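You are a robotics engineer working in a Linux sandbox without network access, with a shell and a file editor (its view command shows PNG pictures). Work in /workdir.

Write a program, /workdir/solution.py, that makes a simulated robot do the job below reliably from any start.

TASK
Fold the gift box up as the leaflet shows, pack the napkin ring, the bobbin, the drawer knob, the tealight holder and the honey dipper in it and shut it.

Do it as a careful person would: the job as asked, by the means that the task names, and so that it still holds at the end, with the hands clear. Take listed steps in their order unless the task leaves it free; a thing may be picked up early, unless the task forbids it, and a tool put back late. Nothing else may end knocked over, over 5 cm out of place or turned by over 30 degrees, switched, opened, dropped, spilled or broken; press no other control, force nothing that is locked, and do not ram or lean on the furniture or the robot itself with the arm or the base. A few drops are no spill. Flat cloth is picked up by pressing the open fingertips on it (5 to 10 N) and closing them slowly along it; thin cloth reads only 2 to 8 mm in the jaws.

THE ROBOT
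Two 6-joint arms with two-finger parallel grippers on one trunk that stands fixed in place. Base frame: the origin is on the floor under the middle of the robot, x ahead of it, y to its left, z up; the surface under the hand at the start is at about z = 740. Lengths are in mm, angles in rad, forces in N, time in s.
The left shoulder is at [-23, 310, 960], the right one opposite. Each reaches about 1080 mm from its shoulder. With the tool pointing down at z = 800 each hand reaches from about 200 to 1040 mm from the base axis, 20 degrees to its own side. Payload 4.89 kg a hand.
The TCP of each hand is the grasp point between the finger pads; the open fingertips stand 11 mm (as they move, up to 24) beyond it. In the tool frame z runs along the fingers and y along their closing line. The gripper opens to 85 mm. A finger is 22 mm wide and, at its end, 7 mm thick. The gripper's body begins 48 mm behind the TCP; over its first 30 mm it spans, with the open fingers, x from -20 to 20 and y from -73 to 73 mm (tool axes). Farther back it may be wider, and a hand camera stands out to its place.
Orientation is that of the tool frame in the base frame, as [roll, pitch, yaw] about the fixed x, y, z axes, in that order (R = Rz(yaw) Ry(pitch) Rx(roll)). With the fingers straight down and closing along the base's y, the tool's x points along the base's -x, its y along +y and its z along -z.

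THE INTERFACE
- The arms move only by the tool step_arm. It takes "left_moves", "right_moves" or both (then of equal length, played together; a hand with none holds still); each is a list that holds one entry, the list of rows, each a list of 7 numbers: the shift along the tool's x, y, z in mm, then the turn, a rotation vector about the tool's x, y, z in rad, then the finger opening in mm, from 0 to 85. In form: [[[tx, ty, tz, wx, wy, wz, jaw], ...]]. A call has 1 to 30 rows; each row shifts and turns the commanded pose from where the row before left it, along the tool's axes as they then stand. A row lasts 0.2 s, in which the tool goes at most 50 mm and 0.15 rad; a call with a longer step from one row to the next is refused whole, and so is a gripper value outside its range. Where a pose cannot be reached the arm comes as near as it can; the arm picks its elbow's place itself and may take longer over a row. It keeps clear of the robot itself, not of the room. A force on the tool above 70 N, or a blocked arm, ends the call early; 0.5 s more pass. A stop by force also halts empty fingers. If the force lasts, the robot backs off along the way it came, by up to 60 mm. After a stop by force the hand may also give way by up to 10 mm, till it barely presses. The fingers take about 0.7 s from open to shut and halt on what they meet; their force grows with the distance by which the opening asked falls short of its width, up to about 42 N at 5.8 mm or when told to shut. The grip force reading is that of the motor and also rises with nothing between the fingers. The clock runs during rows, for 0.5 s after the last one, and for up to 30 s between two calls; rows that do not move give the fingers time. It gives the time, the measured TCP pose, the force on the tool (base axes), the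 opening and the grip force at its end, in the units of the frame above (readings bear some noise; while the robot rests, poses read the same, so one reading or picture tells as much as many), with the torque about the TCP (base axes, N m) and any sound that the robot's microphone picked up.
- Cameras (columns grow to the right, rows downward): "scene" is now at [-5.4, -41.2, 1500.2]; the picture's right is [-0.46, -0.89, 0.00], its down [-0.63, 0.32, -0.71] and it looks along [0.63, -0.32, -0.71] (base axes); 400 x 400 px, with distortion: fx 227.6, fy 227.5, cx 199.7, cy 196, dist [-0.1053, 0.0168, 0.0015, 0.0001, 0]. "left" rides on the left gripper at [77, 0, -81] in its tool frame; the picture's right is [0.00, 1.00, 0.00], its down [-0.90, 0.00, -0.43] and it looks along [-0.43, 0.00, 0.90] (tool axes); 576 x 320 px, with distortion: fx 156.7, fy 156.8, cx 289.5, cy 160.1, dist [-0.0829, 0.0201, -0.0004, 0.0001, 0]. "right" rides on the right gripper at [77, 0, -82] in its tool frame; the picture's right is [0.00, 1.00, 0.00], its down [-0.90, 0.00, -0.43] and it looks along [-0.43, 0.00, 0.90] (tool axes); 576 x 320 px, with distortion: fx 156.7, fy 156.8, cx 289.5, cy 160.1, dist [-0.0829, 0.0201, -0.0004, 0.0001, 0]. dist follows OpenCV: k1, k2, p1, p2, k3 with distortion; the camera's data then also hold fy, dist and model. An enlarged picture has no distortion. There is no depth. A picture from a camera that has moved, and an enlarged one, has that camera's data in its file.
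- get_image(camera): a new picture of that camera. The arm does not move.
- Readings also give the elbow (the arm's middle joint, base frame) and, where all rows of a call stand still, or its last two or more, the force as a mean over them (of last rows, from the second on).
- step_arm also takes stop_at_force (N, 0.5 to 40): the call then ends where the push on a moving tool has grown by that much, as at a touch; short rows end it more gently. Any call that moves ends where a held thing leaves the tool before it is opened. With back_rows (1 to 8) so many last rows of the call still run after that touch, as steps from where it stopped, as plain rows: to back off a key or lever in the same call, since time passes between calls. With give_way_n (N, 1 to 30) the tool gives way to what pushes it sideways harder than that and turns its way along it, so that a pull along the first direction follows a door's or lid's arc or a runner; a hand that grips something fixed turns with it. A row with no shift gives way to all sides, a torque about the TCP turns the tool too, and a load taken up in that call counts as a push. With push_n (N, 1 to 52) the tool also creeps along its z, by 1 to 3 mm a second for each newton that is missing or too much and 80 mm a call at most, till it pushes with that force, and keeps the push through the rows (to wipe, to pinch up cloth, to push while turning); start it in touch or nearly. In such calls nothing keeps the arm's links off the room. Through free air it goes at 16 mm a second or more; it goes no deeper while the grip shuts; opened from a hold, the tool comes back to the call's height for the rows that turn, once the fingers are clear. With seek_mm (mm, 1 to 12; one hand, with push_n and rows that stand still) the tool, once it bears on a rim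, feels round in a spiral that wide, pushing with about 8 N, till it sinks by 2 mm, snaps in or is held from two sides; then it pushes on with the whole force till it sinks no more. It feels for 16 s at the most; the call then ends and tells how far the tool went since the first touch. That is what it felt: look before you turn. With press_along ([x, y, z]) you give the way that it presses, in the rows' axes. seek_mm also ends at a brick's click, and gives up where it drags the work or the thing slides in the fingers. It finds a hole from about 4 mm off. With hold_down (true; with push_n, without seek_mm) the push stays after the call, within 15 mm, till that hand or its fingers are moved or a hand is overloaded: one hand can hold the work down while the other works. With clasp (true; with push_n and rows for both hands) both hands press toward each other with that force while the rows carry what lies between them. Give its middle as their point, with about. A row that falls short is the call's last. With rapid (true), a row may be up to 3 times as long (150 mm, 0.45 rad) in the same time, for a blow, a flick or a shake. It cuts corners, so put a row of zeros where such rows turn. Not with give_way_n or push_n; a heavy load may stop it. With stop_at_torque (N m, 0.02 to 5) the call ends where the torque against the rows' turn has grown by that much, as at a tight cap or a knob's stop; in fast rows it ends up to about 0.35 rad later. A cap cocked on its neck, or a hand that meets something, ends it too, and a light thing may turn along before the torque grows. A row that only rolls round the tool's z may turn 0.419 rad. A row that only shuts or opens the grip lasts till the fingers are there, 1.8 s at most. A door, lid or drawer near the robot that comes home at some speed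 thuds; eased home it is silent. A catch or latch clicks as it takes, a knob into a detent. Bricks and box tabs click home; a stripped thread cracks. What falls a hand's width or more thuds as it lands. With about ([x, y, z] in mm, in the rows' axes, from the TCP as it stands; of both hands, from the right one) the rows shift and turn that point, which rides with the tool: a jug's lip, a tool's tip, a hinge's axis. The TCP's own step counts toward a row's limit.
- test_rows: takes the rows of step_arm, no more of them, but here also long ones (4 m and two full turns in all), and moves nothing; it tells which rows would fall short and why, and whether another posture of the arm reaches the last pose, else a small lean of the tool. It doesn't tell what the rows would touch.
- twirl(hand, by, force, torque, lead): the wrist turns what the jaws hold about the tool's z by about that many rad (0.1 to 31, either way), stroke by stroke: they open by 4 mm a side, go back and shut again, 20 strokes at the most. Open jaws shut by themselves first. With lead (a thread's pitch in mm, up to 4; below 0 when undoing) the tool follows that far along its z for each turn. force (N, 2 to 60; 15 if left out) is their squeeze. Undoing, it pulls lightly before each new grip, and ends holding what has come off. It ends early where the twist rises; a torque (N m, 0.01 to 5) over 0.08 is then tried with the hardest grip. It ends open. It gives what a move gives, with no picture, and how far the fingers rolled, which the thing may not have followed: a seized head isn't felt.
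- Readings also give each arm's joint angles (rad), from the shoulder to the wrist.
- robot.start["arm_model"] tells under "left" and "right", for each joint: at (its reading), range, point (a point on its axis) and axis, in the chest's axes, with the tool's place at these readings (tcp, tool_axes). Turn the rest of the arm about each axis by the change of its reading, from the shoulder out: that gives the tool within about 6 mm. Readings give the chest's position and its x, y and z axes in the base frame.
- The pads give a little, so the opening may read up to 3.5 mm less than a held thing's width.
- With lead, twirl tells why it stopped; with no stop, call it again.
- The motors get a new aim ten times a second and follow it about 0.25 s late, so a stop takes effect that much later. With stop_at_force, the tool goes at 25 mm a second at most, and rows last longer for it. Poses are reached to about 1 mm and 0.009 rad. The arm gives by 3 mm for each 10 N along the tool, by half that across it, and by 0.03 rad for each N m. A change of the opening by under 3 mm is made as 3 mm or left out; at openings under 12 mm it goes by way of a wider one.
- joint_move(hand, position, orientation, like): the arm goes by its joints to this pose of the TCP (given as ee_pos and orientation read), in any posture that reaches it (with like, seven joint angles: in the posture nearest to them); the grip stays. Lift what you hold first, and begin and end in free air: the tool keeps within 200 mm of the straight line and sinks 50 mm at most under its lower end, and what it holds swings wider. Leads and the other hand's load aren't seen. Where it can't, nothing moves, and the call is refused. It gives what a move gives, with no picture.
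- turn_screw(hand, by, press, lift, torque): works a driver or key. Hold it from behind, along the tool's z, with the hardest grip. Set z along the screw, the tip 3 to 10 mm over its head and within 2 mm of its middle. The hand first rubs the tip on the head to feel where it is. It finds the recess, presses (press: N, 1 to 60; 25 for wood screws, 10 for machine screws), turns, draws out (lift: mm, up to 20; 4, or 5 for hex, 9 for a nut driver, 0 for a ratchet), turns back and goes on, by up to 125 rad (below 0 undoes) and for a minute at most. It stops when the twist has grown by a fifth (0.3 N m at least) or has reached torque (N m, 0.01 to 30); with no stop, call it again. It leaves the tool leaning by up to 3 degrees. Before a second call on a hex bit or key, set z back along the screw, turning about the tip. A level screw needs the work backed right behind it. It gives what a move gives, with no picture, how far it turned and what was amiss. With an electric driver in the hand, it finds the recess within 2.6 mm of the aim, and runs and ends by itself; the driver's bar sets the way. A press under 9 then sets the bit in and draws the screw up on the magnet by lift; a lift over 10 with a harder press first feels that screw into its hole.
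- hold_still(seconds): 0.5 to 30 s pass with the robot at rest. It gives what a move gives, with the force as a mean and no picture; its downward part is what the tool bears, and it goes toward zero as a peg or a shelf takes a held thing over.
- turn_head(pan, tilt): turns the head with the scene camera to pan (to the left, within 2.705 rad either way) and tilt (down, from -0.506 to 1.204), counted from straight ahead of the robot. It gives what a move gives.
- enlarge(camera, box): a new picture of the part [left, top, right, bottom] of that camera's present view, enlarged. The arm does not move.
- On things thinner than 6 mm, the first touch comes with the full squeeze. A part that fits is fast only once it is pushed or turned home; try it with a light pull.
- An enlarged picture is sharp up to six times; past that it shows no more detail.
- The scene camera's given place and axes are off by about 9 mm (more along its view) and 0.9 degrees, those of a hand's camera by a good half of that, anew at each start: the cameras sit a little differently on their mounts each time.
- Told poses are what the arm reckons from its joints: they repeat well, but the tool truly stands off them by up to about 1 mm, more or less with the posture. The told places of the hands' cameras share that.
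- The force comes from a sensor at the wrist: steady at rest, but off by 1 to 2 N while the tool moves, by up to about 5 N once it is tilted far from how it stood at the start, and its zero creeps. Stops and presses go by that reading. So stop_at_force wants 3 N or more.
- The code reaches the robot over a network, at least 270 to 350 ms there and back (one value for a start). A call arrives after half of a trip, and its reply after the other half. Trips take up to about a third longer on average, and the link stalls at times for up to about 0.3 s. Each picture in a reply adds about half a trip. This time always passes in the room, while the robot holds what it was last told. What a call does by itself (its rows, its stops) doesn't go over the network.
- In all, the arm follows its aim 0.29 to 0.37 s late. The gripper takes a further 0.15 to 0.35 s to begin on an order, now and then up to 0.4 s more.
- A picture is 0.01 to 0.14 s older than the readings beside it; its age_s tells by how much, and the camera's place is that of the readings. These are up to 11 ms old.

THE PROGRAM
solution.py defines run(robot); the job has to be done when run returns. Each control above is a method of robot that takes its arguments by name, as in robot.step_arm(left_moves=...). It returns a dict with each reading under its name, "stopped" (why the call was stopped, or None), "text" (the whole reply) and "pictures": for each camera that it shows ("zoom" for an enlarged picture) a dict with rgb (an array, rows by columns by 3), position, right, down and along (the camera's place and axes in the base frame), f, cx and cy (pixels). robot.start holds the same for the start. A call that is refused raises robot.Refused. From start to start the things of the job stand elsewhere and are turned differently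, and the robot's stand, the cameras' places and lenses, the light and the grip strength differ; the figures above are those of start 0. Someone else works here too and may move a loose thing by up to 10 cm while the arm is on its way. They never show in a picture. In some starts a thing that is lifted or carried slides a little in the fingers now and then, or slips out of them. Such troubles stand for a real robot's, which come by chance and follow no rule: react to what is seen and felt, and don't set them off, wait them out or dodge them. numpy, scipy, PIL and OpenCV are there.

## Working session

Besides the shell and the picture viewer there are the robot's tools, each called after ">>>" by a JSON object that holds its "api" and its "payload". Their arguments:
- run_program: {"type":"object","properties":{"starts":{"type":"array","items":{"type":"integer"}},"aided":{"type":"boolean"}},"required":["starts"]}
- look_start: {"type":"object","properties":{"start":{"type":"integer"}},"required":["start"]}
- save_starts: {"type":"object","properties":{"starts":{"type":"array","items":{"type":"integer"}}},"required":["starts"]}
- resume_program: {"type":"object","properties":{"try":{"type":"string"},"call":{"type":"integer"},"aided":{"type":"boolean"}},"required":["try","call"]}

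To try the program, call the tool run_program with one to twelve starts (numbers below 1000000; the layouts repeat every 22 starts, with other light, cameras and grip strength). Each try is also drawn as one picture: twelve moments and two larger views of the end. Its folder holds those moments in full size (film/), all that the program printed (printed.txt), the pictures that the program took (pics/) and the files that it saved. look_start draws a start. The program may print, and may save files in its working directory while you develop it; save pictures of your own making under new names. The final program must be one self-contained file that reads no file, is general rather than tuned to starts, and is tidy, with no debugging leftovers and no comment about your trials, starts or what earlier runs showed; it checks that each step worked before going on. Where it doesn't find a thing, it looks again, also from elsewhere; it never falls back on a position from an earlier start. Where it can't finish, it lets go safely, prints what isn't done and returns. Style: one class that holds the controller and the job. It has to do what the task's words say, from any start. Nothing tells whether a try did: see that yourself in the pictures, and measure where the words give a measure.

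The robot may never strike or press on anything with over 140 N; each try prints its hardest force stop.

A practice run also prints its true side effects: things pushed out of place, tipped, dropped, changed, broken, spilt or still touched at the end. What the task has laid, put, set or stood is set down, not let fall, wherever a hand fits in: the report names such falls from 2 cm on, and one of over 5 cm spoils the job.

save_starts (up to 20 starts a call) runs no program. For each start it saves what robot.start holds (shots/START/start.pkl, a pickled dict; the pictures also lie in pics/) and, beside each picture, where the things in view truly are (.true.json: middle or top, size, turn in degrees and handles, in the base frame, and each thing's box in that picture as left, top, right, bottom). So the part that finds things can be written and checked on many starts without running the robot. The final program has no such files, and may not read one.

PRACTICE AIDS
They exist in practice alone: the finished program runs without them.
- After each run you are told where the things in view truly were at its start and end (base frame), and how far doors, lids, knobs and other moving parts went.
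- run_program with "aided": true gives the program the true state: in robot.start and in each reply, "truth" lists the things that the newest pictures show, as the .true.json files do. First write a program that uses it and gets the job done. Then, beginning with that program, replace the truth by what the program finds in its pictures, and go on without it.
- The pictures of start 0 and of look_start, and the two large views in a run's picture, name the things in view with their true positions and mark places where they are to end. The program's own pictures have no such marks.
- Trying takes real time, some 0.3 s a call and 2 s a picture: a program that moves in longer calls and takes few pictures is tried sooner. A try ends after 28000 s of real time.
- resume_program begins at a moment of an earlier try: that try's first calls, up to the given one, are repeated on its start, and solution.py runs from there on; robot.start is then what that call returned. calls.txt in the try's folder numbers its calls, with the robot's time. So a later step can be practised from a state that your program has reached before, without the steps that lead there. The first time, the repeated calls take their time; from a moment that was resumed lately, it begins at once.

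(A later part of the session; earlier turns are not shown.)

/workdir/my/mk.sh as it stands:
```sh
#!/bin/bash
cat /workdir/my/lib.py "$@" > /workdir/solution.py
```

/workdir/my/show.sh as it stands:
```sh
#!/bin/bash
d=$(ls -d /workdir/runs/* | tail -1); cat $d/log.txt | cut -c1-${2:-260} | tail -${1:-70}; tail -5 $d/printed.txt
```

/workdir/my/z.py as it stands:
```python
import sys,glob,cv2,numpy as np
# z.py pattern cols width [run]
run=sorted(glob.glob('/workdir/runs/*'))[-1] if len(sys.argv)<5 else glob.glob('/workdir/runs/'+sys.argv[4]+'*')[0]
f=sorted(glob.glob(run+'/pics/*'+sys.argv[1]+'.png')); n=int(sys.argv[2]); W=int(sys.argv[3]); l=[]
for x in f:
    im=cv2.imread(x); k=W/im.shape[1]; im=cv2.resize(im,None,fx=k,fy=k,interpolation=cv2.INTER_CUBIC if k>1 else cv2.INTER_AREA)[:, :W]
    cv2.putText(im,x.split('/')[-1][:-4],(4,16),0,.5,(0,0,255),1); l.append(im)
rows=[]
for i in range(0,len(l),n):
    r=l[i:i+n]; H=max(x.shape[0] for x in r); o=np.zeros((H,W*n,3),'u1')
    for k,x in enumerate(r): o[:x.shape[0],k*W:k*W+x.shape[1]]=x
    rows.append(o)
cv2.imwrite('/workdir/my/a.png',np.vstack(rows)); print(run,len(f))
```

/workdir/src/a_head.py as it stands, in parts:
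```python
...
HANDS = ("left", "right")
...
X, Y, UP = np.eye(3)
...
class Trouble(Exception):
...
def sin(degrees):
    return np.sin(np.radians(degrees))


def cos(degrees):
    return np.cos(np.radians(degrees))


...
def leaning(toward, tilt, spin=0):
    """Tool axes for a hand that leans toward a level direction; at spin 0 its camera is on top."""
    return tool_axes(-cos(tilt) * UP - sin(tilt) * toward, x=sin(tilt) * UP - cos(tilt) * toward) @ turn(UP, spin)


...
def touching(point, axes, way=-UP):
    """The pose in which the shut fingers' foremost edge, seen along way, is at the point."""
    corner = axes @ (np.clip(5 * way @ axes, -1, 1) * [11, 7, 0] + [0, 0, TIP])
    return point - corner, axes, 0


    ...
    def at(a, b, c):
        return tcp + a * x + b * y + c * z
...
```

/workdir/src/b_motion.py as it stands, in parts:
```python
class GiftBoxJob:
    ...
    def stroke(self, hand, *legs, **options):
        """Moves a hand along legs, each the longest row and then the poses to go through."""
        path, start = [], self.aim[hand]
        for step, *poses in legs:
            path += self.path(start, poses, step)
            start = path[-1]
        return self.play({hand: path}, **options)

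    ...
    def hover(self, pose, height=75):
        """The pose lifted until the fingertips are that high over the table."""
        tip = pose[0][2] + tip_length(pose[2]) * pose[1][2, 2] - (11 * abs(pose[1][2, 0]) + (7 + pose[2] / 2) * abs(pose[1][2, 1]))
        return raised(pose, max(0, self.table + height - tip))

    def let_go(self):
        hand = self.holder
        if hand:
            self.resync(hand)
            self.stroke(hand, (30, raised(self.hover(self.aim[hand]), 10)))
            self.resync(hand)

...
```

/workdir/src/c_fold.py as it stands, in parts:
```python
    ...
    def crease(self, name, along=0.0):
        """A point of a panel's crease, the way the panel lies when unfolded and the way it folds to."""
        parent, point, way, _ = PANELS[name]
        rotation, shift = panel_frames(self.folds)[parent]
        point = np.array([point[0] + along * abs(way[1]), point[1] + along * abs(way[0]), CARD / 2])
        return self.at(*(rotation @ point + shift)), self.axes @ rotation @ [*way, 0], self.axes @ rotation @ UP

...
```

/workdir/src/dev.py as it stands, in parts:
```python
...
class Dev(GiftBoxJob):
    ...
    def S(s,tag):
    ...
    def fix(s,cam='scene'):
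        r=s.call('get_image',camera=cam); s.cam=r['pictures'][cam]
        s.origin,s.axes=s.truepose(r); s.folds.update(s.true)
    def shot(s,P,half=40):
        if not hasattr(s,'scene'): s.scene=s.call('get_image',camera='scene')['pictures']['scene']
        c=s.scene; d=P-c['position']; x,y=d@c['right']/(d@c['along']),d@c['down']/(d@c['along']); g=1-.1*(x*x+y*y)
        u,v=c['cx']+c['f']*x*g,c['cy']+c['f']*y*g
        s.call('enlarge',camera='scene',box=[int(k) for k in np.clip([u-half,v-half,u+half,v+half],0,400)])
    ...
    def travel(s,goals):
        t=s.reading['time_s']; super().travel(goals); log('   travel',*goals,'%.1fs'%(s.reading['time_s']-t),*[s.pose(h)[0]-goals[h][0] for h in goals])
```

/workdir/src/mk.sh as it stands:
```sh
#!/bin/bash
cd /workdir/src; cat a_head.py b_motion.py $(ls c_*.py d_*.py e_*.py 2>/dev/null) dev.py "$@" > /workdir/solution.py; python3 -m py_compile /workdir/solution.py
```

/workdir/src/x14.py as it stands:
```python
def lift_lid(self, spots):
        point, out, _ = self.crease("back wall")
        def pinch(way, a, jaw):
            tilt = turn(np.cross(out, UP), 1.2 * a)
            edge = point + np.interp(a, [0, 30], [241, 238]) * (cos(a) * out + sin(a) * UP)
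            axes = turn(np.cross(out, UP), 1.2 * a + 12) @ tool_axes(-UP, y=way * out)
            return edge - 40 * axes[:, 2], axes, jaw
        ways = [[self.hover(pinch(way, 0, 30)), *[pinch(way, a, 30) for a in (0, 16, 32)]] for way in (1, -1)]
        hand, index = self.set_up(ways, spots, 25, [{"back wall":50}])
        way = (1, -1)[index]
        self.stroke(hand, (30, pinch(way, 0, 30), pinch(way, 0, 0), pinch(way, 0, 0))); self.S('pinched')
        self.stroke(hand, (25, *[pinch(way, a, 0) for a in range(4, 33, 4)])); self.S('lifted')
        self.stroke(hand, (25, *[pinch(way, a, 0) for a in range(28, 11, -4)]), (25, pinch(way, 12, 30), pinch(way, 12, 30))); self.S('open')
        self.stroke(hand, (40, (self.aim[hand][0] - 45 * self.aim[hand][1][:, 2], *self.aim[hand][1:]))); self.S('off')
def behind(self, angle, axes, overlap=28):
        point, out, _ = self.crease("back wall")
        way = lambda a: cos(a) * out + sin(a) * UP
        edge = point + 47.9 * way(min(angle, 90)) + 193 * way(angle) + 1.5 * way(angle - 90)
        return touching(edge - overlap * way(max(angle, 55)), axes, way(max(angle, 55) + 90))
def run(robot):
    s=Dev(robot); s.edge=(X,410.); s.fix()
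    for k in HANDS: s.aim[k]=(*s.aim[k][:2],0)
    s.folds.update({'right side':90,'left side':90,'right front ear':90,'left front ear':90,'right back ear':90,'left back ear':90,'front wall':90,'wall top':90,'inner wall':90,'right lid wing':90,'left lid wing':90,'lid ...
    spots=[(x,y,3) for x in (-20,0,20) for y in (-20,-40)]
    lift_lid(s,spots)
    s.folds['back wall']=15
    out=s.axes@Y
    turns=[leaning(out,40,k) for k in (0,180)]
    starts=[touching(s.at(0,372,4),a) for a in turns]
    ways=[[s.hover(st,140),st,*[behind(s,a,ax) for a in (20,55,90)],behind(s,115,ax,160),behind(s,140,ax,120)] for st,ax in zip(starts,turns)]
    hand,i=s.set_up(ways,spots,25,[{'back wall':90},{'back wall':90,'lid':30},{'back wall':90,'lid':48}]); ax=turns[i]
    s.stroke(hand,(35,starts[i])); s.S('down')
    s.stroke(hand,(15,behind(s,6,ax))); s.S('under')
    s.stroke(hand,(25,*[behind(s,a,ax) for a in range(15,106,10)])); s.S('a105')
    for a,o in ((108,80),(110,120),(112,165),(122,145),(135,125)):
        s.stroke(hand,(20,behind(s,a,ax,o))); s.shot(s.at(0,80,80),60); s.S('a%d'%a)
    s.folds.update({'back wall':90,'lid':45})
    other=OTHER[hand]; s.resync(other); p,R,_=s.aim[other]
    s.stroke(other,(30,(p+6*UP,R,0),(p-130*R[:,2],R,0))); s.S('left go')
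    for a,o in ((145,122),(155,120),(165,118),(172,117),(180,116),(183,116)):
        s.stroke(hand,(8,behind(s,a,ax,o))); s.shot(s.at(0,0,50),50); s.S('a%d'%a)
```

View /workdir/my/a.png

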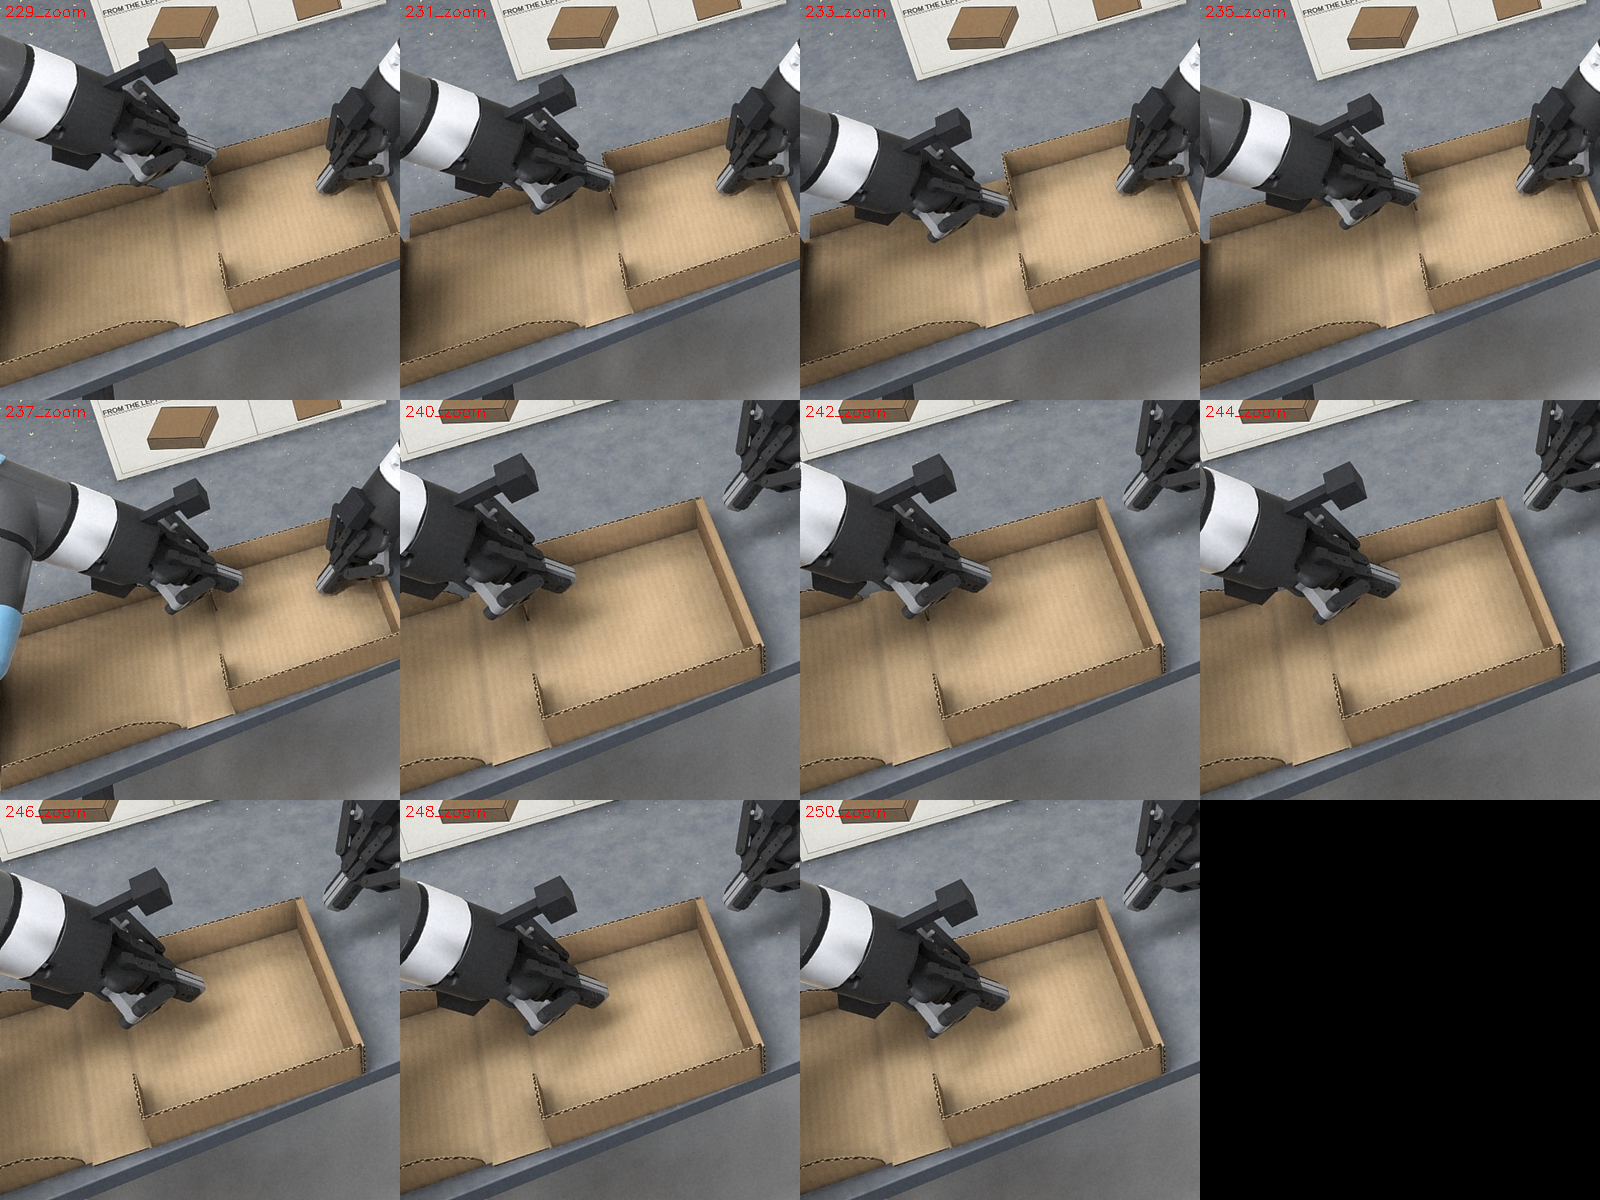

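```bash
cd /workdir/src; python3 - <<'E'
s=open('x14.py').read()
s=s.replace("np.interp(a, [0, 30], [241, 238])","np.interp(a, [0, 30], [241.5, 242])").replace("1.2 * a + 12) @","np.interp(a,[0,20,52],[10,32,54])) @")
s=s.replace("(0, 16, 32)]]","(0, 26, 52)]]").replace("range(4, 33, 4)","range(4, 53, 4)").replace("range(28, 11, -4)]), (25, pinch(way, 12, 30), pinch(way, 12, 30))","range(46, 21, -6)]), (25, pinch(way, 22, 30), pinch(way, 22, 30))")
s=s.replace("s.stroke(hand,(15,behind(s,6,ax))); s.S('under')","s.shot(s.at(0,180,40),60); s.stroke(hand,(15,(starts[i][0]-50*out,ax,0))); s.S('under')")
s=s.replace("{'back wall':90,'lid':48}]","{'back wall':90,'lid':40}]").replace("(122,145),(135,125)","(122,145),(130,125)").replace("((145,122)","((140,122),(148,121)")
open('x14.py','w').write(s)
E
./mk.sh x14.py
```

```text
(no output)
```

>>> {"api": "resume_program", "payload": {"try": "047_start15", "call": 166, "aided": true}}

```text
start 15: the program ran to its end; ended at 489 s after 43 calls; force stops 0; side effects: gift box lid is still touched; picture: runs/051_start15/film.png
truly, at the start (base frame, mm): gift box middle [572.0, -210.0, 741.0], turned 2.0 degrees; napkin ring middle [588.0, -507.0, 751.0], turned -19.0 degrees; gift box inside top [572.0, -208.0, 743.0], turned 2.0 degrees; bobbin middle [582.0, -606.0, 752.0], turned -6.0 degrees; drawer knob middle [480.0, -468.0, 752.0], turned -158.0 degrees; tealight holder middle [787.0, -406.0, 751.0], turned -83.0 degrees; honey dipper middle [879.0, -550.0, 751.0], turned -16.0 degrees; gift box left front ear middle [457.0, -342.0, 741.0], turned to -0.0 degrees (shut 90.0, open 0.0); gift box back wall middle [567.0, -84.0, 741.0], turned to -0.0 degrees (shut 90.0, open 0.0); gift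 box lid middle [563.0, 36.0, 741.0], turned to 0.0 degrees (shut 90.0, open 0.0); gift box inner wall middle [579.0, -390.0, 741.0], turned to 0.0 degrees (shut 90.0, open 0.0); gift box left lid wing middle [452.0, 35.0, 741.0], turned to 0.0 degrees (shut 90.0, open 0.0); gift box left back ear middle [447.0, -90.0, 741.0], turned to 0.0 degrees (shut 90.0, open 0.0); gift box right lid wing middle [673.0, 44.0, 741.0], turned to 0.0 degrees (shut 90.0, open 0.0); gift box right back ear middle [688.0, -80.0, 741.0], turned to 0.0 degrees (shut 90.0, open 0.0); gift box wall top middle [578.0, -363.0, 741.0], turned to 0.0 degrees (shut 90.0, open 0.0)
truly, at the end (base frame, mm): gift box middle [519.0, -196.0, 741.0], turned -3.0 degrees; napkin ring middle [588.0, -507.0, 751.0], turned -19.0 degrees; gift box inside top [519.0, -194.0, 743.0], turned -3.0 degrees; bobbin middle [582.0, -606.0, 752.0], turned -6.0 degrees; drawer knob middle [480.0, -468.0, 752.0], turned -158.0 degrees; gift box back wall middle [524.0, -84.0, 763.0], turned to 64.6 degrees (shut 90.0, open 0.0); gift box lid middle [525.0, -65.0, 881.0], turned to 20.2 degrees (shut 90.0, open 0.0); gift box right back ear middle [593.0, -101.0, 766.0], turned to 90.1 degrees (shut 90.0, open 0.0); gift box left back ear middle [455.0, -94.0, 765.0], turned to 88.7 degrees (shut 90.0, open 0.0); gift box right side middle [615.0, -200.0, 766.0], turned to 89.6 degrees (shut 90.0, open 0.0); gift box right lid wing middle [616.0, -88.0, 886.0], turned to 91.2 degrees (shut 90.0, open 0.0); gift box left lid wing middle [432.0, -79.0, 886.0], turned to 89.9 degrees (shut 90.0, open 0.0); gift box wall top middle [514.0, -294.0, 789.0], turned to 93.5 degrees (shut 90.0, open 0.0); gift box inner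 wall middle [514.0, -290.0, 765.0], turned to 85.6 degrees (shut 90.0, open 0.0); gift box front wall middle [514.0, -297.0, 766.0], turned to 89.4 degrees (shut 90.0, open 0.0); gift box left side middle [423.0, -191.0, 766.0], turned to 91.4 degrees (shut 90.0, open 0.0)
truly, parts that move: gift box left front ear turns from 90 (shut) to 0 (open) degrees: -0 at the start, -0 to -0 on the way, -0 at the end; gift box back wall turns from 90 (shut) to 0 (open) degrees: -0 at the start, -0 to 90.6 on the way, 64.6 at the end; gift box lid turns from 90 (shut) to 0 (open) degrees: 0 at the start, -2.3 to 36.9 on the way, 20.2 at the end; gift box inner wall turns from 90 (shut) to 0 (open) degrees: 0 at the start, 0 to 85.6 on the way, 85.6 at the end; gift box left lid wing turns from 90 (shut) to 0 (open) degrees: 0 at the start, 0 to 90 on the way, 89.9 at the end; gift box left back ear turns from 90 (shut) to 0 (open) degrees: 0 at the start, 0 to 91.7 on the way, 88.7 at the end; gift box right lid wing turns from 90 (shut) to 0 (open) degrees: 0 at the start, 0 to 91.2 on the way, 91.2 at the end; gift box right back ear turns from 90 (shut) to 0 (open) degrees: 0 at the start, 0 to 91.9 on the way, 90.1 at the end
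```

```bash
cd /workdir; my/show.sh; python3 my/z.py zoom 4 400
```

```text
plan left 0 spot [ 20. -40.   3.] az 280 tilt 25 room 27 cpu 1.15
   travel left right 4.7s [1.5 0.9 0.2] [-0.9 -0.6 -2.2]
pinched  #5 434.7 L [  0.9 335.8  41. ] F [ 0.4 -4.2  0.9] j3/21 hold25 box [-0.5  0. ] -3.0 0 flap=99 WT=94 IW=86 FW=89 RS=90 LS=91 RW=91 LW=90 RBE=90 tab [7.5 0.2]
lifted   #6 438.3 L [  0.1 218.6 214.4] F [-0.3 -2.8 -3.5] j3/21 hold24 box [0.4 1.1] -3.0 0 flap=89 WT=94 IW=86 FW=89 RS=90 lid=10 LS=91 RW=91 LW=90 RBE=90 tab [7.5 0.2]
open     #7 441.9 L [  0.9 304.5 126.4] F [ 0.4 -0.8  1.2] j30/0 hold24 box [0.4 1.1] -3.0 0 flap=99 WT=94 IW=86 FW=89 RS=90 lid=-2 LS=91 RW=91 LW=90 RBE=90 tab [7.5 0.2]
off      #8 443.2 L [ -0.2 280.5 163.2] F [ 0.6 -0.3  0.5] j30/0 hold24 box [0.4 1.1] -3.0 0 flap=99 WT=94 IW=86 FW=89 RS=90 lid=-2 LS=91 RW=91 LW=90 RBE=90 tab [7.5 0.2]
plan left 0 spot [ 20. -40.   3.] az 280 tilt 35 room 16 cpu 1.01
   travel left right 7.1s [0.7 0.8 0.7] [ 0.8 -0.3 -0.1]
down     #14 455.5 L [  0.6 379.7  29.5] F [ 0.2  1.8 -0.8] j0/21 hold26 box [0.4 1.1] -3.0 0 flap=99 WT=94 IW=86 FW=89 RS=90 lid=-2 LS=91 RW=91 LW=90 RBE=90 LBE=89 BW=9 tab [7.5 0.2]
under    #17 458.4 L [  1.1 335.7  32.3] F [ 0.9 18.9  3.6] j0/16 hold23 box [ 1.6 -1.9] -3.0 0 flap=99 WT=94 IW=86 FW=89 RS=90 lid=-2 LS=91 RW=91 LW=90 RBE=90 LBE=89 BW=9 tab [7.5 0.2]
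a105     #18 463.3 L [  0.4  85.6 220.4] F [ 0.6  2.5 -0.2] j0/16 hold26 box [ 1.6 -1.9] -3.0 0 flap=99 WT=94 IW=86 FW=89 RS=90 lid=13 LS=91 RW=91 LW=90 RBE=90 LBE=89 BW=90 tab [7.5 0.2]
a108     #20 464.9 L [  0.2  93.4 168.9] F [1.7 2.  1. ] j0/16 hold26 box [ 1.6 -1.9] -3.0 0 flap=99 WT=94 IW=86 FW=89 RS=90 lid=15 LS=91 RW=91 LW=90 RBE=90 LBE=89 BW=90 tab [7.5 0.2]
a110     #22 467.1 L [  0.7 103.3 130.1] F [0.5 2.1 1. ] j0/16 hold26 box [ 1.6 -1.9] -3.0 0 flap=99 WT=94 IW=86 FW=89 RS=90 lid=16 LS=91 RW=91 LW=90 RBE=90 LBE=89 BW=90 tab [7.5 0.2]
a112     #24 469.2 L [  0.7 118.3  87.6] F [0.3 4.4 2.2] j0/16 hold26 box [ 1.6 -1.9] -3.0 0 flap=99 WT=94 IW=86 FW=89 RS=90 lid=13 LS=91 RW=91 LW=90 RBE=90 LBE=90 BW=90 tab [7.5 0.2]
a122     #26 471.0 L [  0.1 103.7 100.7] F [ 1.6  4.6 -0.8] j0/16 hold25 box [ 1.6 -1.9] -3.0 0 flap=99 WT=94 IW=86 FW=89 RS=90 lid=26 LS=91 RW=91 LW=90 RBE=92 LBE=92 BW=91 tab [7.5 0.2]
a130     #28 472.9 L [ -0.2  83.9 114. ] F [ 1.2  4.2 -0.9] j0/16 hold26 box [ 1.6 -1.9] -3.0 0 flap=99 WT=94 IW=86 FW=89 RS=90 lid=37 LS=91 RW=91 LW=90 RBE=92 LBE=92 BW=91 tab [7.5 0.2]
left go  #29 475.5 L [  0.7  83.4 114.7] F [1.4 2.6 0.5] j0/16 R [  33.1 -118.4  126.3] F [0.9 1.5 0.1] j0/19 box [ 1.7 -3.9] -3.0 0 flap=99 WT=94 IW=86 FW=89 RS=90 lid=35 LS=91 RW=91 LW=90 RBE=92 LBE=92 BW=91 tab [7.5 0.2]
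a140     #31 477.1 L [  0.5  65.1 114.5] F [ 1.   2.1 -0.3] j0/20 R [  33.1 -118.1  125.9] F [0.9 1.4 0.1] j0/19 box [  2.  -85.9] -3.0 0 flap=99 WT=94 IW=86 FW=89 RS=90 lid=20 LS=91 RW=91 LW=90 RBE=90 LBE=89 BW=66 tab [7.5 0.2]
a148     #33 479.0 L [  1.2  52.6 112.1] F [ 1.1  2.3 -0.3] j0/21 R [  33.1 -118.1  126. ] F [0.9 1.5 0.2] j0/19 box [  2.6 -98.9] -3.0 0 flap=99 WT=94 IW=86 FW=89 RS=90 lid=20 LS=91 RW=91 LW=90 RBE=90 LBE=89 BW=65 tab [7.5 0.2]
a155     #35 480.9 L [  0.5  43.8 106.7] F [ 1.   1.7 -0.8] j0/16 R [  33.1 -118.1  125.9] F [1.2 1.2 0.2] j0/19 box [   2.1 -108. ] -3.0 0 flap=99 WT=94 IW=86 FW=89 RS=90 lid=20 LS=91 RW=91 LW=90 RBE=90 LBE=89 BW=65 tab [7.5 0.2]
a165     #37 482.9 L [ 1. 38. 95.] F [ 0.8  1.1 -0.7] j0/17 R [  33.1 -118.1  125.9] F [0.9 1.2 0.1] j0/19 box [   2.4 -113. ] -3.0 0 flap=99 WT=94 IW=86 FW=89 RS=90 lid=20 LS=91 RW=91 LW=90 RBE=90 LBE=89 BW=65 tab [7.5 0.2]
a172     #39 484.8 L [ 0.9 34.5 87.2] F [ 1.3  1.8 -0.5] j0/21 R [  33.1 -118.1  125.9] F [1.1 1.2 0.1] j0/19 box [   2.5 -115. ] -3.0 0 flap=99 WT=94 IW=86 FW=89 RS=90 lid=20 LS=91 RW=91 LW=90 RBE=90 LBE=89 BW=65 tab [7.5 0.2]
a180     #41 486.8 L [ 1.5 32.4 76.3] F [ 1.3  1.7 -0.4] j0/21 R [  33.1 -118.1  125.9] F [1.  1.3 0. ] j0/19 box [   2.6 -117. ] -3.0 0 flap=99 WT=94 IW=86 FW=89 RS=90 lid=20 LS=91 RW=91 LW=90 RBE=90 LBE=89 BW=65 tab [7.5 0.2]
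a183     #43 488.5 L [ 1.7 32.5 72.2] F [ 1.4  1.3 -0.2] j0/21 R [  33.1 -118.1  126. ] F [1.2 1.2 0.5] j0/19 box [   2.6 -117. ] -3.0 0 flap=99 WT=94 IW=86 FW=89 RS=90 lid=20 LS=91 RW=91 LW=90 RBE=90 LBE=89 BW=65 tab [7.5 0.2]
/workdir/runs/051_start15 13
```

View /workdir/my/a.png

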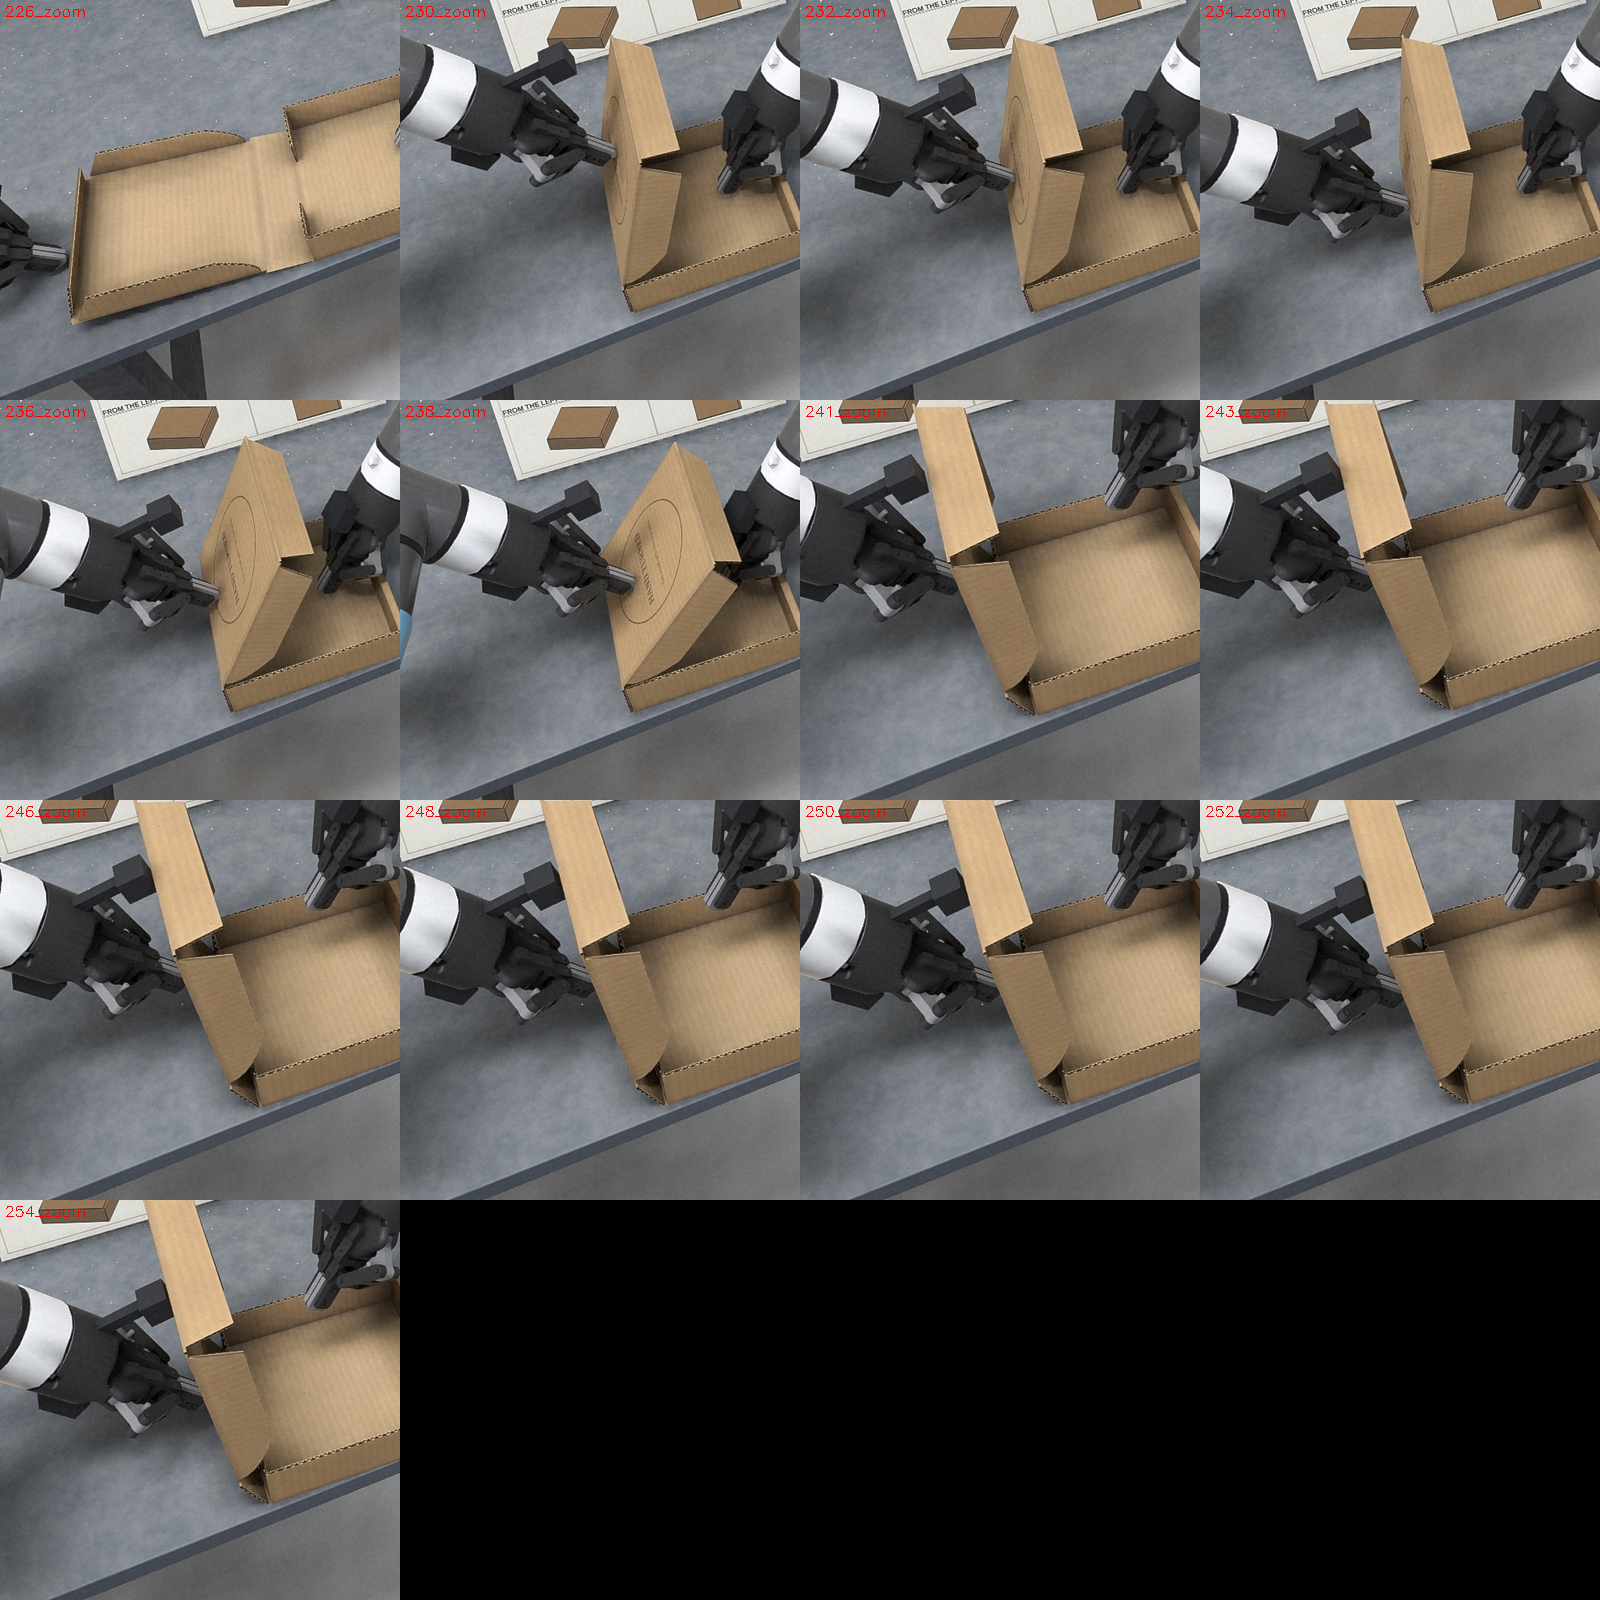

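```bash
cd /workdir/src; cat > x15.py <<'E'
def behind(self, angle, axes, overlap=28):
        point, out, _ = self.crease("back wall")
        way = lambda a: cos(a) * out + sin(a) * UP
        edge = point + 47.9 * way(min(angle, 90)) + 193 * way(angle) + 1.5 * way(angle - 90)
        return touching(edge - overlap * way(max(angle, 55)), axes, way(max(angle, 55) + 90))
ALL={'right side':90,'left side':90,'right front ear':90,'left front ear':90,'right back ear':90,'left back ear':90,'front wall':90,'wall top':90,'inner wall':90,'right lid wing':90,'left lid wing':90,'lid flap':99}
def run(robot):
    s=Dev(robot); s.edge=(X,410.); s.fix(); s.holder='right'; hand='left'; other='right'
    for k in HANDS: s.aim[k]=(*s.aim[k][:2],0)
    s.folds.update(ALL); ax=s.aim[hand][1]; out=s.axes@Y
    s.stroke(hand,(30,behind(s,112,ax,100),behind(s,105,ax,28),*[behind(s,a,ax) for a in (90,75,60)])); s.S('back')
    s.stroke(hand,(35,(s.aim[hand][0]+40*out+20*UP,ax,0))); s.shot(s.at(0,80,80),70); s.S('off')
    s.folds.update({'back wall':58,'lid':15})
    s.let_go()
    stop=touching(s.at(0,-105,40),leaning(-out,30,0),out)
    s.travel({other:s.hover(stop,90)}); s.stroke(other,(30,stop)); s.S('stop')
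    s.stroke(hand,(25,*[behind(s,a,ax) for a in range(60,106,9)])); s.S('a105')
    for a,o in ((110,110),(122,125),(135,122),(148,120),(158,118),(165,116),(172,114),(180,112),(183,112)):
        s.stroke(hand,(12,behind(s,a,ax,o))); s.shot(s.at(0,0,50),50); s.S('a%d'%a)
E
./mk.sh x15.py
```

```text
(no output)
```

>>> {"api": "resume_program", "payload": {"try": "051_start15", "call": 194, "aided": true}}

```text
start 15: the program ran to its end; ended at 510 s after 27 calls; force stops 6, the hardest at 94 N; side effects: gift box front is still touched; gift box lid is still touched; picture: runs/052_start15/film.png
truly, at the start (base frame, mm): gift box middle [572.0, -210.0, 741.0], turned 2.0 degrees; napkin ring middle [588.0, -507.0, 751.0], turned -19.0 degrees; gift box inside top [572.0, -208.0, 743.0], turned 2.0 degrees; bobbin middle [582.0, -606.0, 752.0], turned -6.0 degrees; drawer knob middle [480.0, -468.0, 752.0], turned -158.0 degrees; tealight holder middle [787.0, -406.0, 751.0], turned -83.0 degrees; honey dipper middle [879.0, -550.0, 751.0], turned -16.0 degrees; gift box left front ear middle [457.0, -342.0, 741.0], turned to -0.0 degrees (shut 90.0, open 0.0); gift box back wall middle [567.0, -84.0, 741.0], turned to -0.0 degrees (shut 90.0, open 0.0); gift box lid middle [563.0, 36.0, 741.0], turned to 0.0 degrees (shut 90.0, open 0.0); gift box inner wall middle [579.0, -390.0, 741.0], turned to 0.0 degrees (shut 90.0, open 0.0); gift box left lid wing middle [452.0, 35.0, 741.0], turned to 0.0 degrees (shut 90.0, open 0.0); gift box left back ear middle [447.0, -90.0, 741.0], turned to 0.0 degrees (shut 90.0, open 0.0); gift box right lid wing middle [673.0, 44.0, 741.0], turned to 0.0 degrees (shut 90.0, open 0.0); gift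 box right back ear middle [688.0, -80.0, 741.0], turned to 0.0 degrees (shut 90.0, open 0.0); gift box wall top middle [578.0, -363.0, 741.0], turned to 0.0 degrees (shut 90.0, open 0.0)
truly, at the end (base frame, mm): gift box middle [529.0, -122.0, 741.0], turned -6.0 degrees; gift box inside top [530.0, -120.0, 743.0], turned -6.0 degrees; drawer knob middle [480.0, -468.0, 752.0], turned -158.0 degrees; tealight holder middle [787.0, -406.0, 751.0], turned -83.0 degrees; gift box wall top middle [519.0, -219.0, 790.0], turned to 87.5 degrees (shut 90.0, open 0.0); gift box lid middle [534.0, -73.0, 859.0], turned to 58.3 degrees (shut 90.0, open 0.0); gift box front wall middle [519.0, -223.0, 766.0], turned to 90.4 degrees (shut 90.0, open 0.0); gift box inner wall middle [520.0, -216.0, 766.0], turned to 91.6 degrees (shut 90.0, open 0.0); gift box back wall middle [540.0, -14.0, 765.0], turned to 74.4 degrees (shut 90.0, open 0.0); gift box right lid wing middle [624.0, -99.0, 848.0], turned to 91.2 degrees (shut 90.0, open 0.0); gift box left lid wing middle [441.0, -80.0, 848.0], turned to 90.0 degrees (shut 90.0, open 0.0); gift box right back ear middle [608.0, -32.0, 765.0], turned to 91.5 degrees (shut 90.0, open 0.0); gift box left back ear middle [471.0, -17.0, 765.0], turned to 89.1 degrees (shut 90.0, open 0.0); gift box lid flap middle [527.0, -150.0, 914.0], turned to 99.3 degrees (shut 90.0, open 0.0); gift box right side middle [625.0, -132.0, 766.0], turned to 91.6 degrees (shut 90.0, open 0.0); gift box left side middle [434.0, -112.0, 766.0], turned to 91.6 degrees (shut 90.0, open 0.0)
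truly, parts that move: gift box left front ear turns from 90 (shut) to 0 (open) degrees: -0 at the start, -0 to -0 on the way, -0 at the end; gift box back wall turns from 90 (shut) to 0 (open) degrees: -0 at the start, -0 to 90.6 on the way, 74.4 at the end; gift box lid turns from 90 (shut) to 0 (open) degrees: 0 at the start, -2.3 to 65.1 on the way, 58.3 at the end; gift box inner wall turns from 90 (shut) to 0 (open) degrees: 0 at the start, 0 to 91.6 on the way, 91.6 at the end; gift box left lid wing turns from 90 (shut) to 0 (open) degrees: 0 at the start, 0 to 91.2 on the way, 90 at the end; gift box left back ear turns from 90 (shut) to 0 (open) degrees: 0 at the start, 0 to 122.6 on the way, 89.1 at the end; gift box right lid wing turns from 90 (shut) to 0 (open) degrees: 0 at the start, 0 to 91.8 on the way, 91.2 at the end; gift box right back ear turns from 90 (shut) to 0 (open) degrees: 0 at the start, 0 to 127.1 on the way, 91.5 at the end
```

```bash
cd /workdir; my/show.sh; python3 my/z.py zoom 4 400
```

```text
back     #2 477.1 L [  1.7 232.6 196.5] F [ 1.2  1.6 -0.2] j0/21 hold25 box [-0.2 -0.3] -3.0 0 lid=16 IW=86 FW=89 WT=94 RS=90 BW=91 LW=90 RW=91 LBE=92 RBE=90 LS=91 flap=99 tab [7.5 0.2]
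off      #5 478.5 L [  1.2 272.9 216.3] F [ 1.3  1.1 -0.5] j0/21 hold26 box [-0.2 -0.3] -3.0 0 lid=14 IW=86 FW=89 WT=94 RS=90 BW=91 LW=90 RW=91 LBE=92 RBE=90 LS=91 flap=99 tab [7.5 0.2]
   travel right 3.2s [ 0.2  0.1 -0. ]
stop     #8 485.9 L [  1.8 272.6 216.7] F [ 0.9  1.7 -0.7] j0/21 R [   0.2 -127.2   55.3] F [1.3 1.4 0.3] j0/18 box [-0.2 -0.3] -3.0 0 lid=14 IW=86 FW=89 WT=94 RS=90 BW=41 LW=90 RW=91 LBE=92 RBE=90 LS=91 flap=99 tab [7.5 0.2]
a105     #9 489.3 L [  1.   83.7 220.5] F [ 1.3  2.1 -0.6] j0/21 R [  -0.4 -126.7   55. ] F [ 1.3  1.4 -0.2] j0/19 box [-1.2 -1.3] -3.0 0 lid=61 IW=86 FW=89 WT=93 RS=90 BW=52 LW=90 RW=91 LBE=92 RBE=90 LS=91 flap=99 tab [7.5 0.2]
a110     #11 491.7 L [  1.2  99.  141.4] F [-0.1  4.5  5.8] j0/16 R [  -0.4 -126.9   55. ] F [ 1.5 -0.   0.4] j0/16 box [-1.1 -2.3] -3.0 0 lid=65 IW=86 FW=89 WT=93 RS=90 BW=56 LW=90 RW=91 LBE=89 RBE=92 LS=91 flap=99 tab [7.4 0.2]
a122     #13 493.6 L [  3.7  98.  132.7] F [ 0.1 21.8 31.8] j0/16 R [  -0.5 -128.2   55.6] F [ 0.8 -5.7  0.4] j0/17 box [-0.  -4.3] -3.0 0 lid=64 IW=86 FW=90 WT=93 RS=90 BW=58 LW=88 RW=90 LBE=95 RBE=99 LS=91 flap=99 tab [7.4 0.1]
a135     #15 495.4 L [  5.6  86.  130.7] F [ 1.8 46.3 32.9] j0/16 R [  -0.2 -135.6   56.3] F [  1.4 -29.4   1.4] j0/16 box [  1.4 -12.2] -4.0 0 lid=63 IW=86 FW=91 WT=93 RS=90 BW=61 LW=86 RW=90 LBE=107 RBE=110 LS=91 flap=99 tab [7.4 0. ]
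   ! 497.4 stops so far: 1, the hardest at 82 N stopped in row 2 (left hand): the force on the tool passed its limit at 82 N (the readings are from after the stop); the commanded pose is now the measured one
a148     #17 497.4 L [  7.3  78.3 131.2] F [1.3 6.6 1.6] j0/16 R [   0.8 -139.9   56.9] F [ 0.  -2.3  2.5] j0/19 box [  2.6 -16.2] -4.0 0 lid=61 IW=87 FW=90 WT=92 RS=90 BW=64 LW=85 RW=89 LBE=114 RBE=117 LS=91 flap=99 tab [7.4 0.2]
   ! 499.8 stops so far: 2, the hardest at 91 N stopped in row 4 (left hand): the force on the tool passed its limit at 91 N (the readings are from after the stop); the commanded pose is now the measured one
a158     #19 499.8 L [  9.   65.2 130.1] F [-0.2  5.4  3.2] j0/16 R [   1.1 -150.4   58. ] F [ 1.1 -2.2  1.8] j0/17 box [  4.2 -27.1] -5.0 0 lid=61 IW=88 FW=90 WT=92 RS=90 BW=66 LW=85 RW=88 LBE=117 RBE=120 LS=91 flap=99 tab [7.5 0.3]
   ! 502.1 stops so far: 3, the hardest at 93 N stopped in row 4 (left hand): the force on the tool passed its limit at 93 N (the readings are from after the stop); the commanded pose is now the measured one
a165     #21 502.1 L [  9.6  56.3 128.8] F [0.1 6.6 2.2] j0/16 R [   1.7 -156.9   59.1] F [ 0.2 -2.8  1. ] j0/18 box [  4.6 -34.1] -5.0 0 lid=60 IW=91 FW=90 WT=88 RS=90 BW=67 LW=84 RW=86 LBE=120 RBE=124 LS=91 flap=99 tab [7.4 0.6]
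   ! 504.6 stops so far: 4, the hardest at 93 N stopped in row 5 (left hand): the force on the tool passed its limit at 89 N (the readings are from after the stop); the commanded pose is now the measured one
a172     #23 504.6 L [  8.9  51.4 126.4] F [ 0.7  4.2 -0.4] j0/21 R [   1.9 -160.7   59.9] F [ 1.1 -1.5  0.9] j0/19 box [  5.8 -37. ] -6.0 0 lid=58 IW=92 FW=90 WT=88 RS=90 BW=71 LW=84 RW=84 LBE=123 RBE=119 LS=91 flap=99 tab [7.5 0.7]
   ! 506.9 stops so far: 5, the hardest at 94 N stopped in row 5 (left hand): the force on the tool passed its limit at 94 N (the readings are from after the stop); the commanded pose is now the measured one
a180     #25 506.9 L [ 11.4  44.5 123.3] F [0.8 5.5 1.7] j0/21 R [   2.7 -163.4   59.5] F [ 0.7 -1.8  0.9] j0/19 box [  6.9 -40. ] -6.0 0 lid=58 IW=92 FW=90 WT=88 RS=90 BW=73 LW=86 RW=86 LBE=118 RBE=119 LS=91 flap=99 tab [7.5 0.7]
   ! 509.4 stops so far: 6, the hardest at 94 N stopped in row 5 (left hand): the force on the tool passed its limit at 91 N (the readings are from after the stop); the commanded pose is now the measured one
a183     #27 509.4 L [ 11.3  41.9 118.6] F [ 1.3  2.9 -0.2] j0/21 R [   3.5 -163.5   59.1] F [2.  0.6 0.3] j0/19 box [  7. -41.] -6.0 0 lid=58 IW=92 FW=90 WT=88 RS=90 BW=75 LW=90 RW=92 LBE=91 RBE=107 LS=91 flap=99 tab [7.5 0.7]
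/workdir/runs/052_start15 11
```

View /workdir/my/a.png

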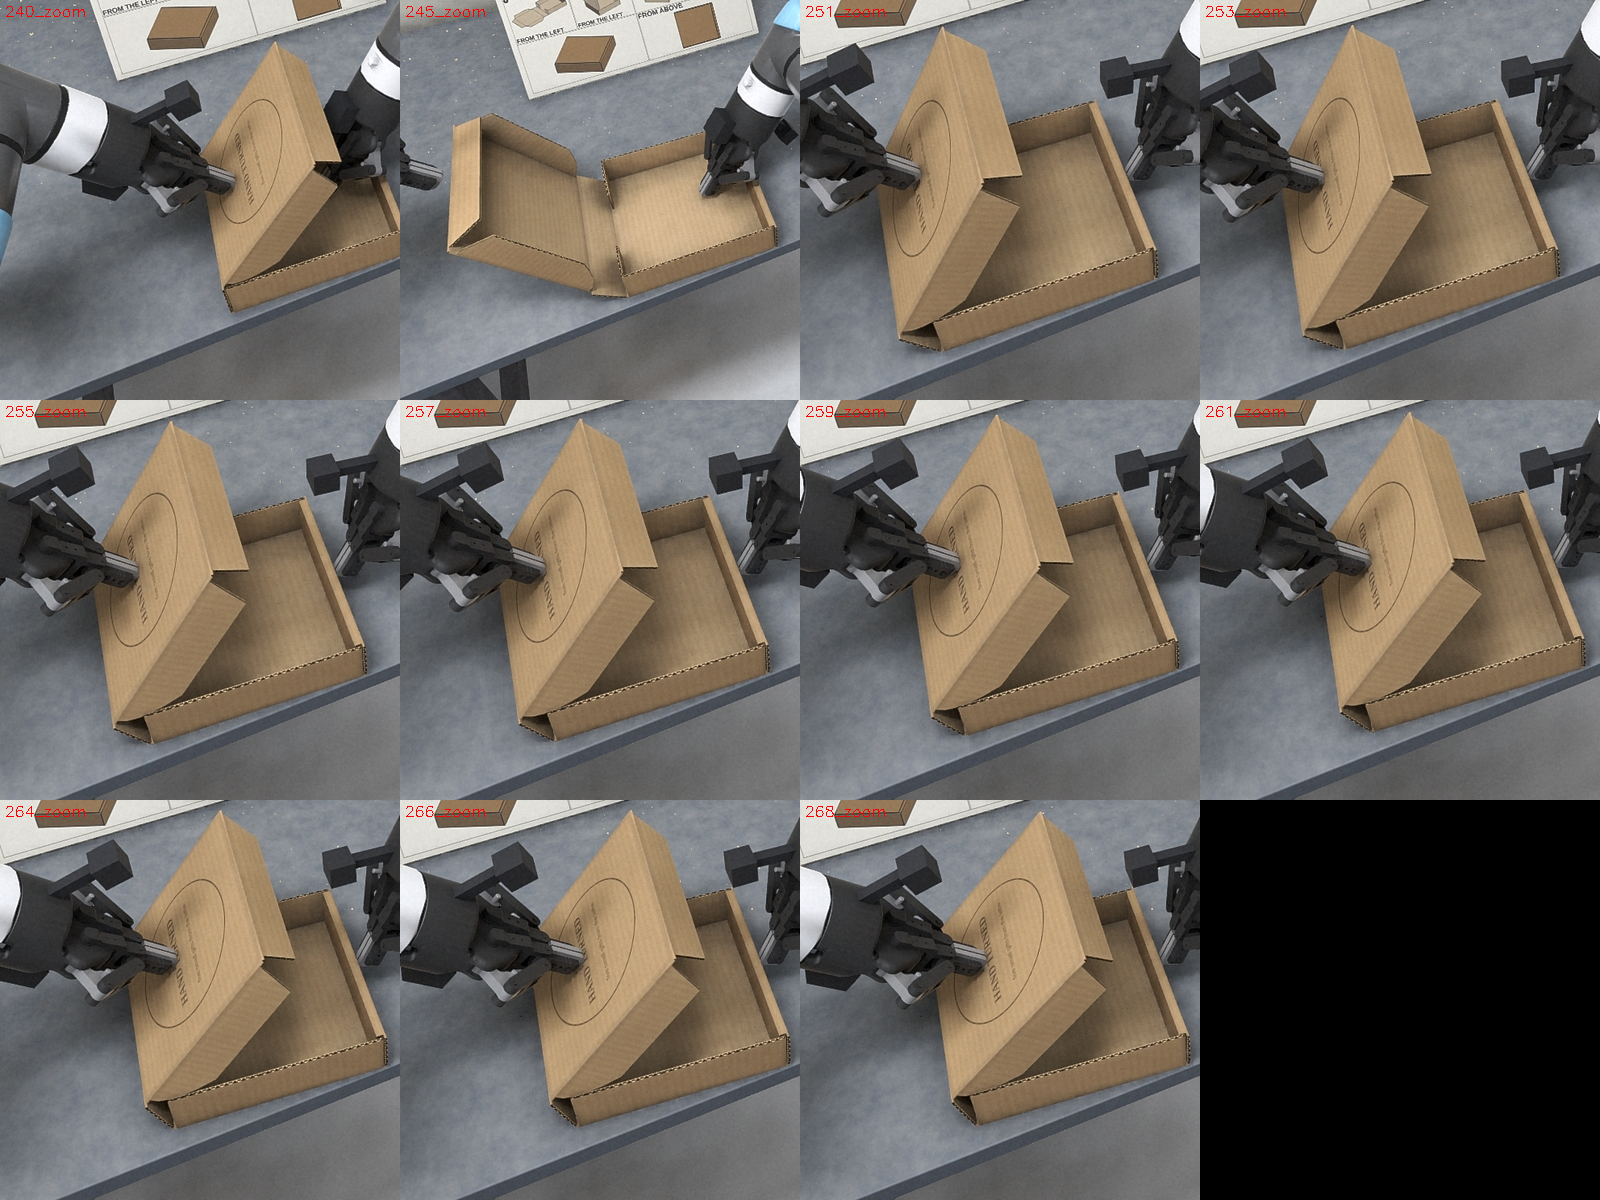

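```bash
cd /workdir/src; python3 - <<'E'
s=open('x15.py').read()
a=s.index("def run(robot)")
s=s[:a]+'''def run(robot):
    s=Dev(robot); s.edge=(X,410.); s.fix(); hand='left'; other='right'
    for k in HANDS: s.aim[k]=(*s.aim[k][:2],0)
    s.folds.update(ALL); ax=s.aim[hand][1]; out=s.axes@Y
    for a in (55,62,70,78,86,95,105):
        s.stroke(hand,(25,behind(s,a,ax))); s.shot(s.at(0,80,80),60); s.S('a%d'%a)
'''
open('x16.py','w').write(s)
E
./mk.sh x16.py; sed -n 194,205p ../runs/052_start15/calls.txt
```

```text
194 473.2 s enlarge
195 473.8 s get_image
196 477.1 s step_arm
197 478.5 s step_arm
198 478.8 s get_image
199 479.4 s enlarge
200 481.2 s step_arm
201 484.4 s step_arm
202 485.9 s step_arm
203 489.3 s step_arm
204 491.7 s step_arm
205 492.0 s enlarge
```

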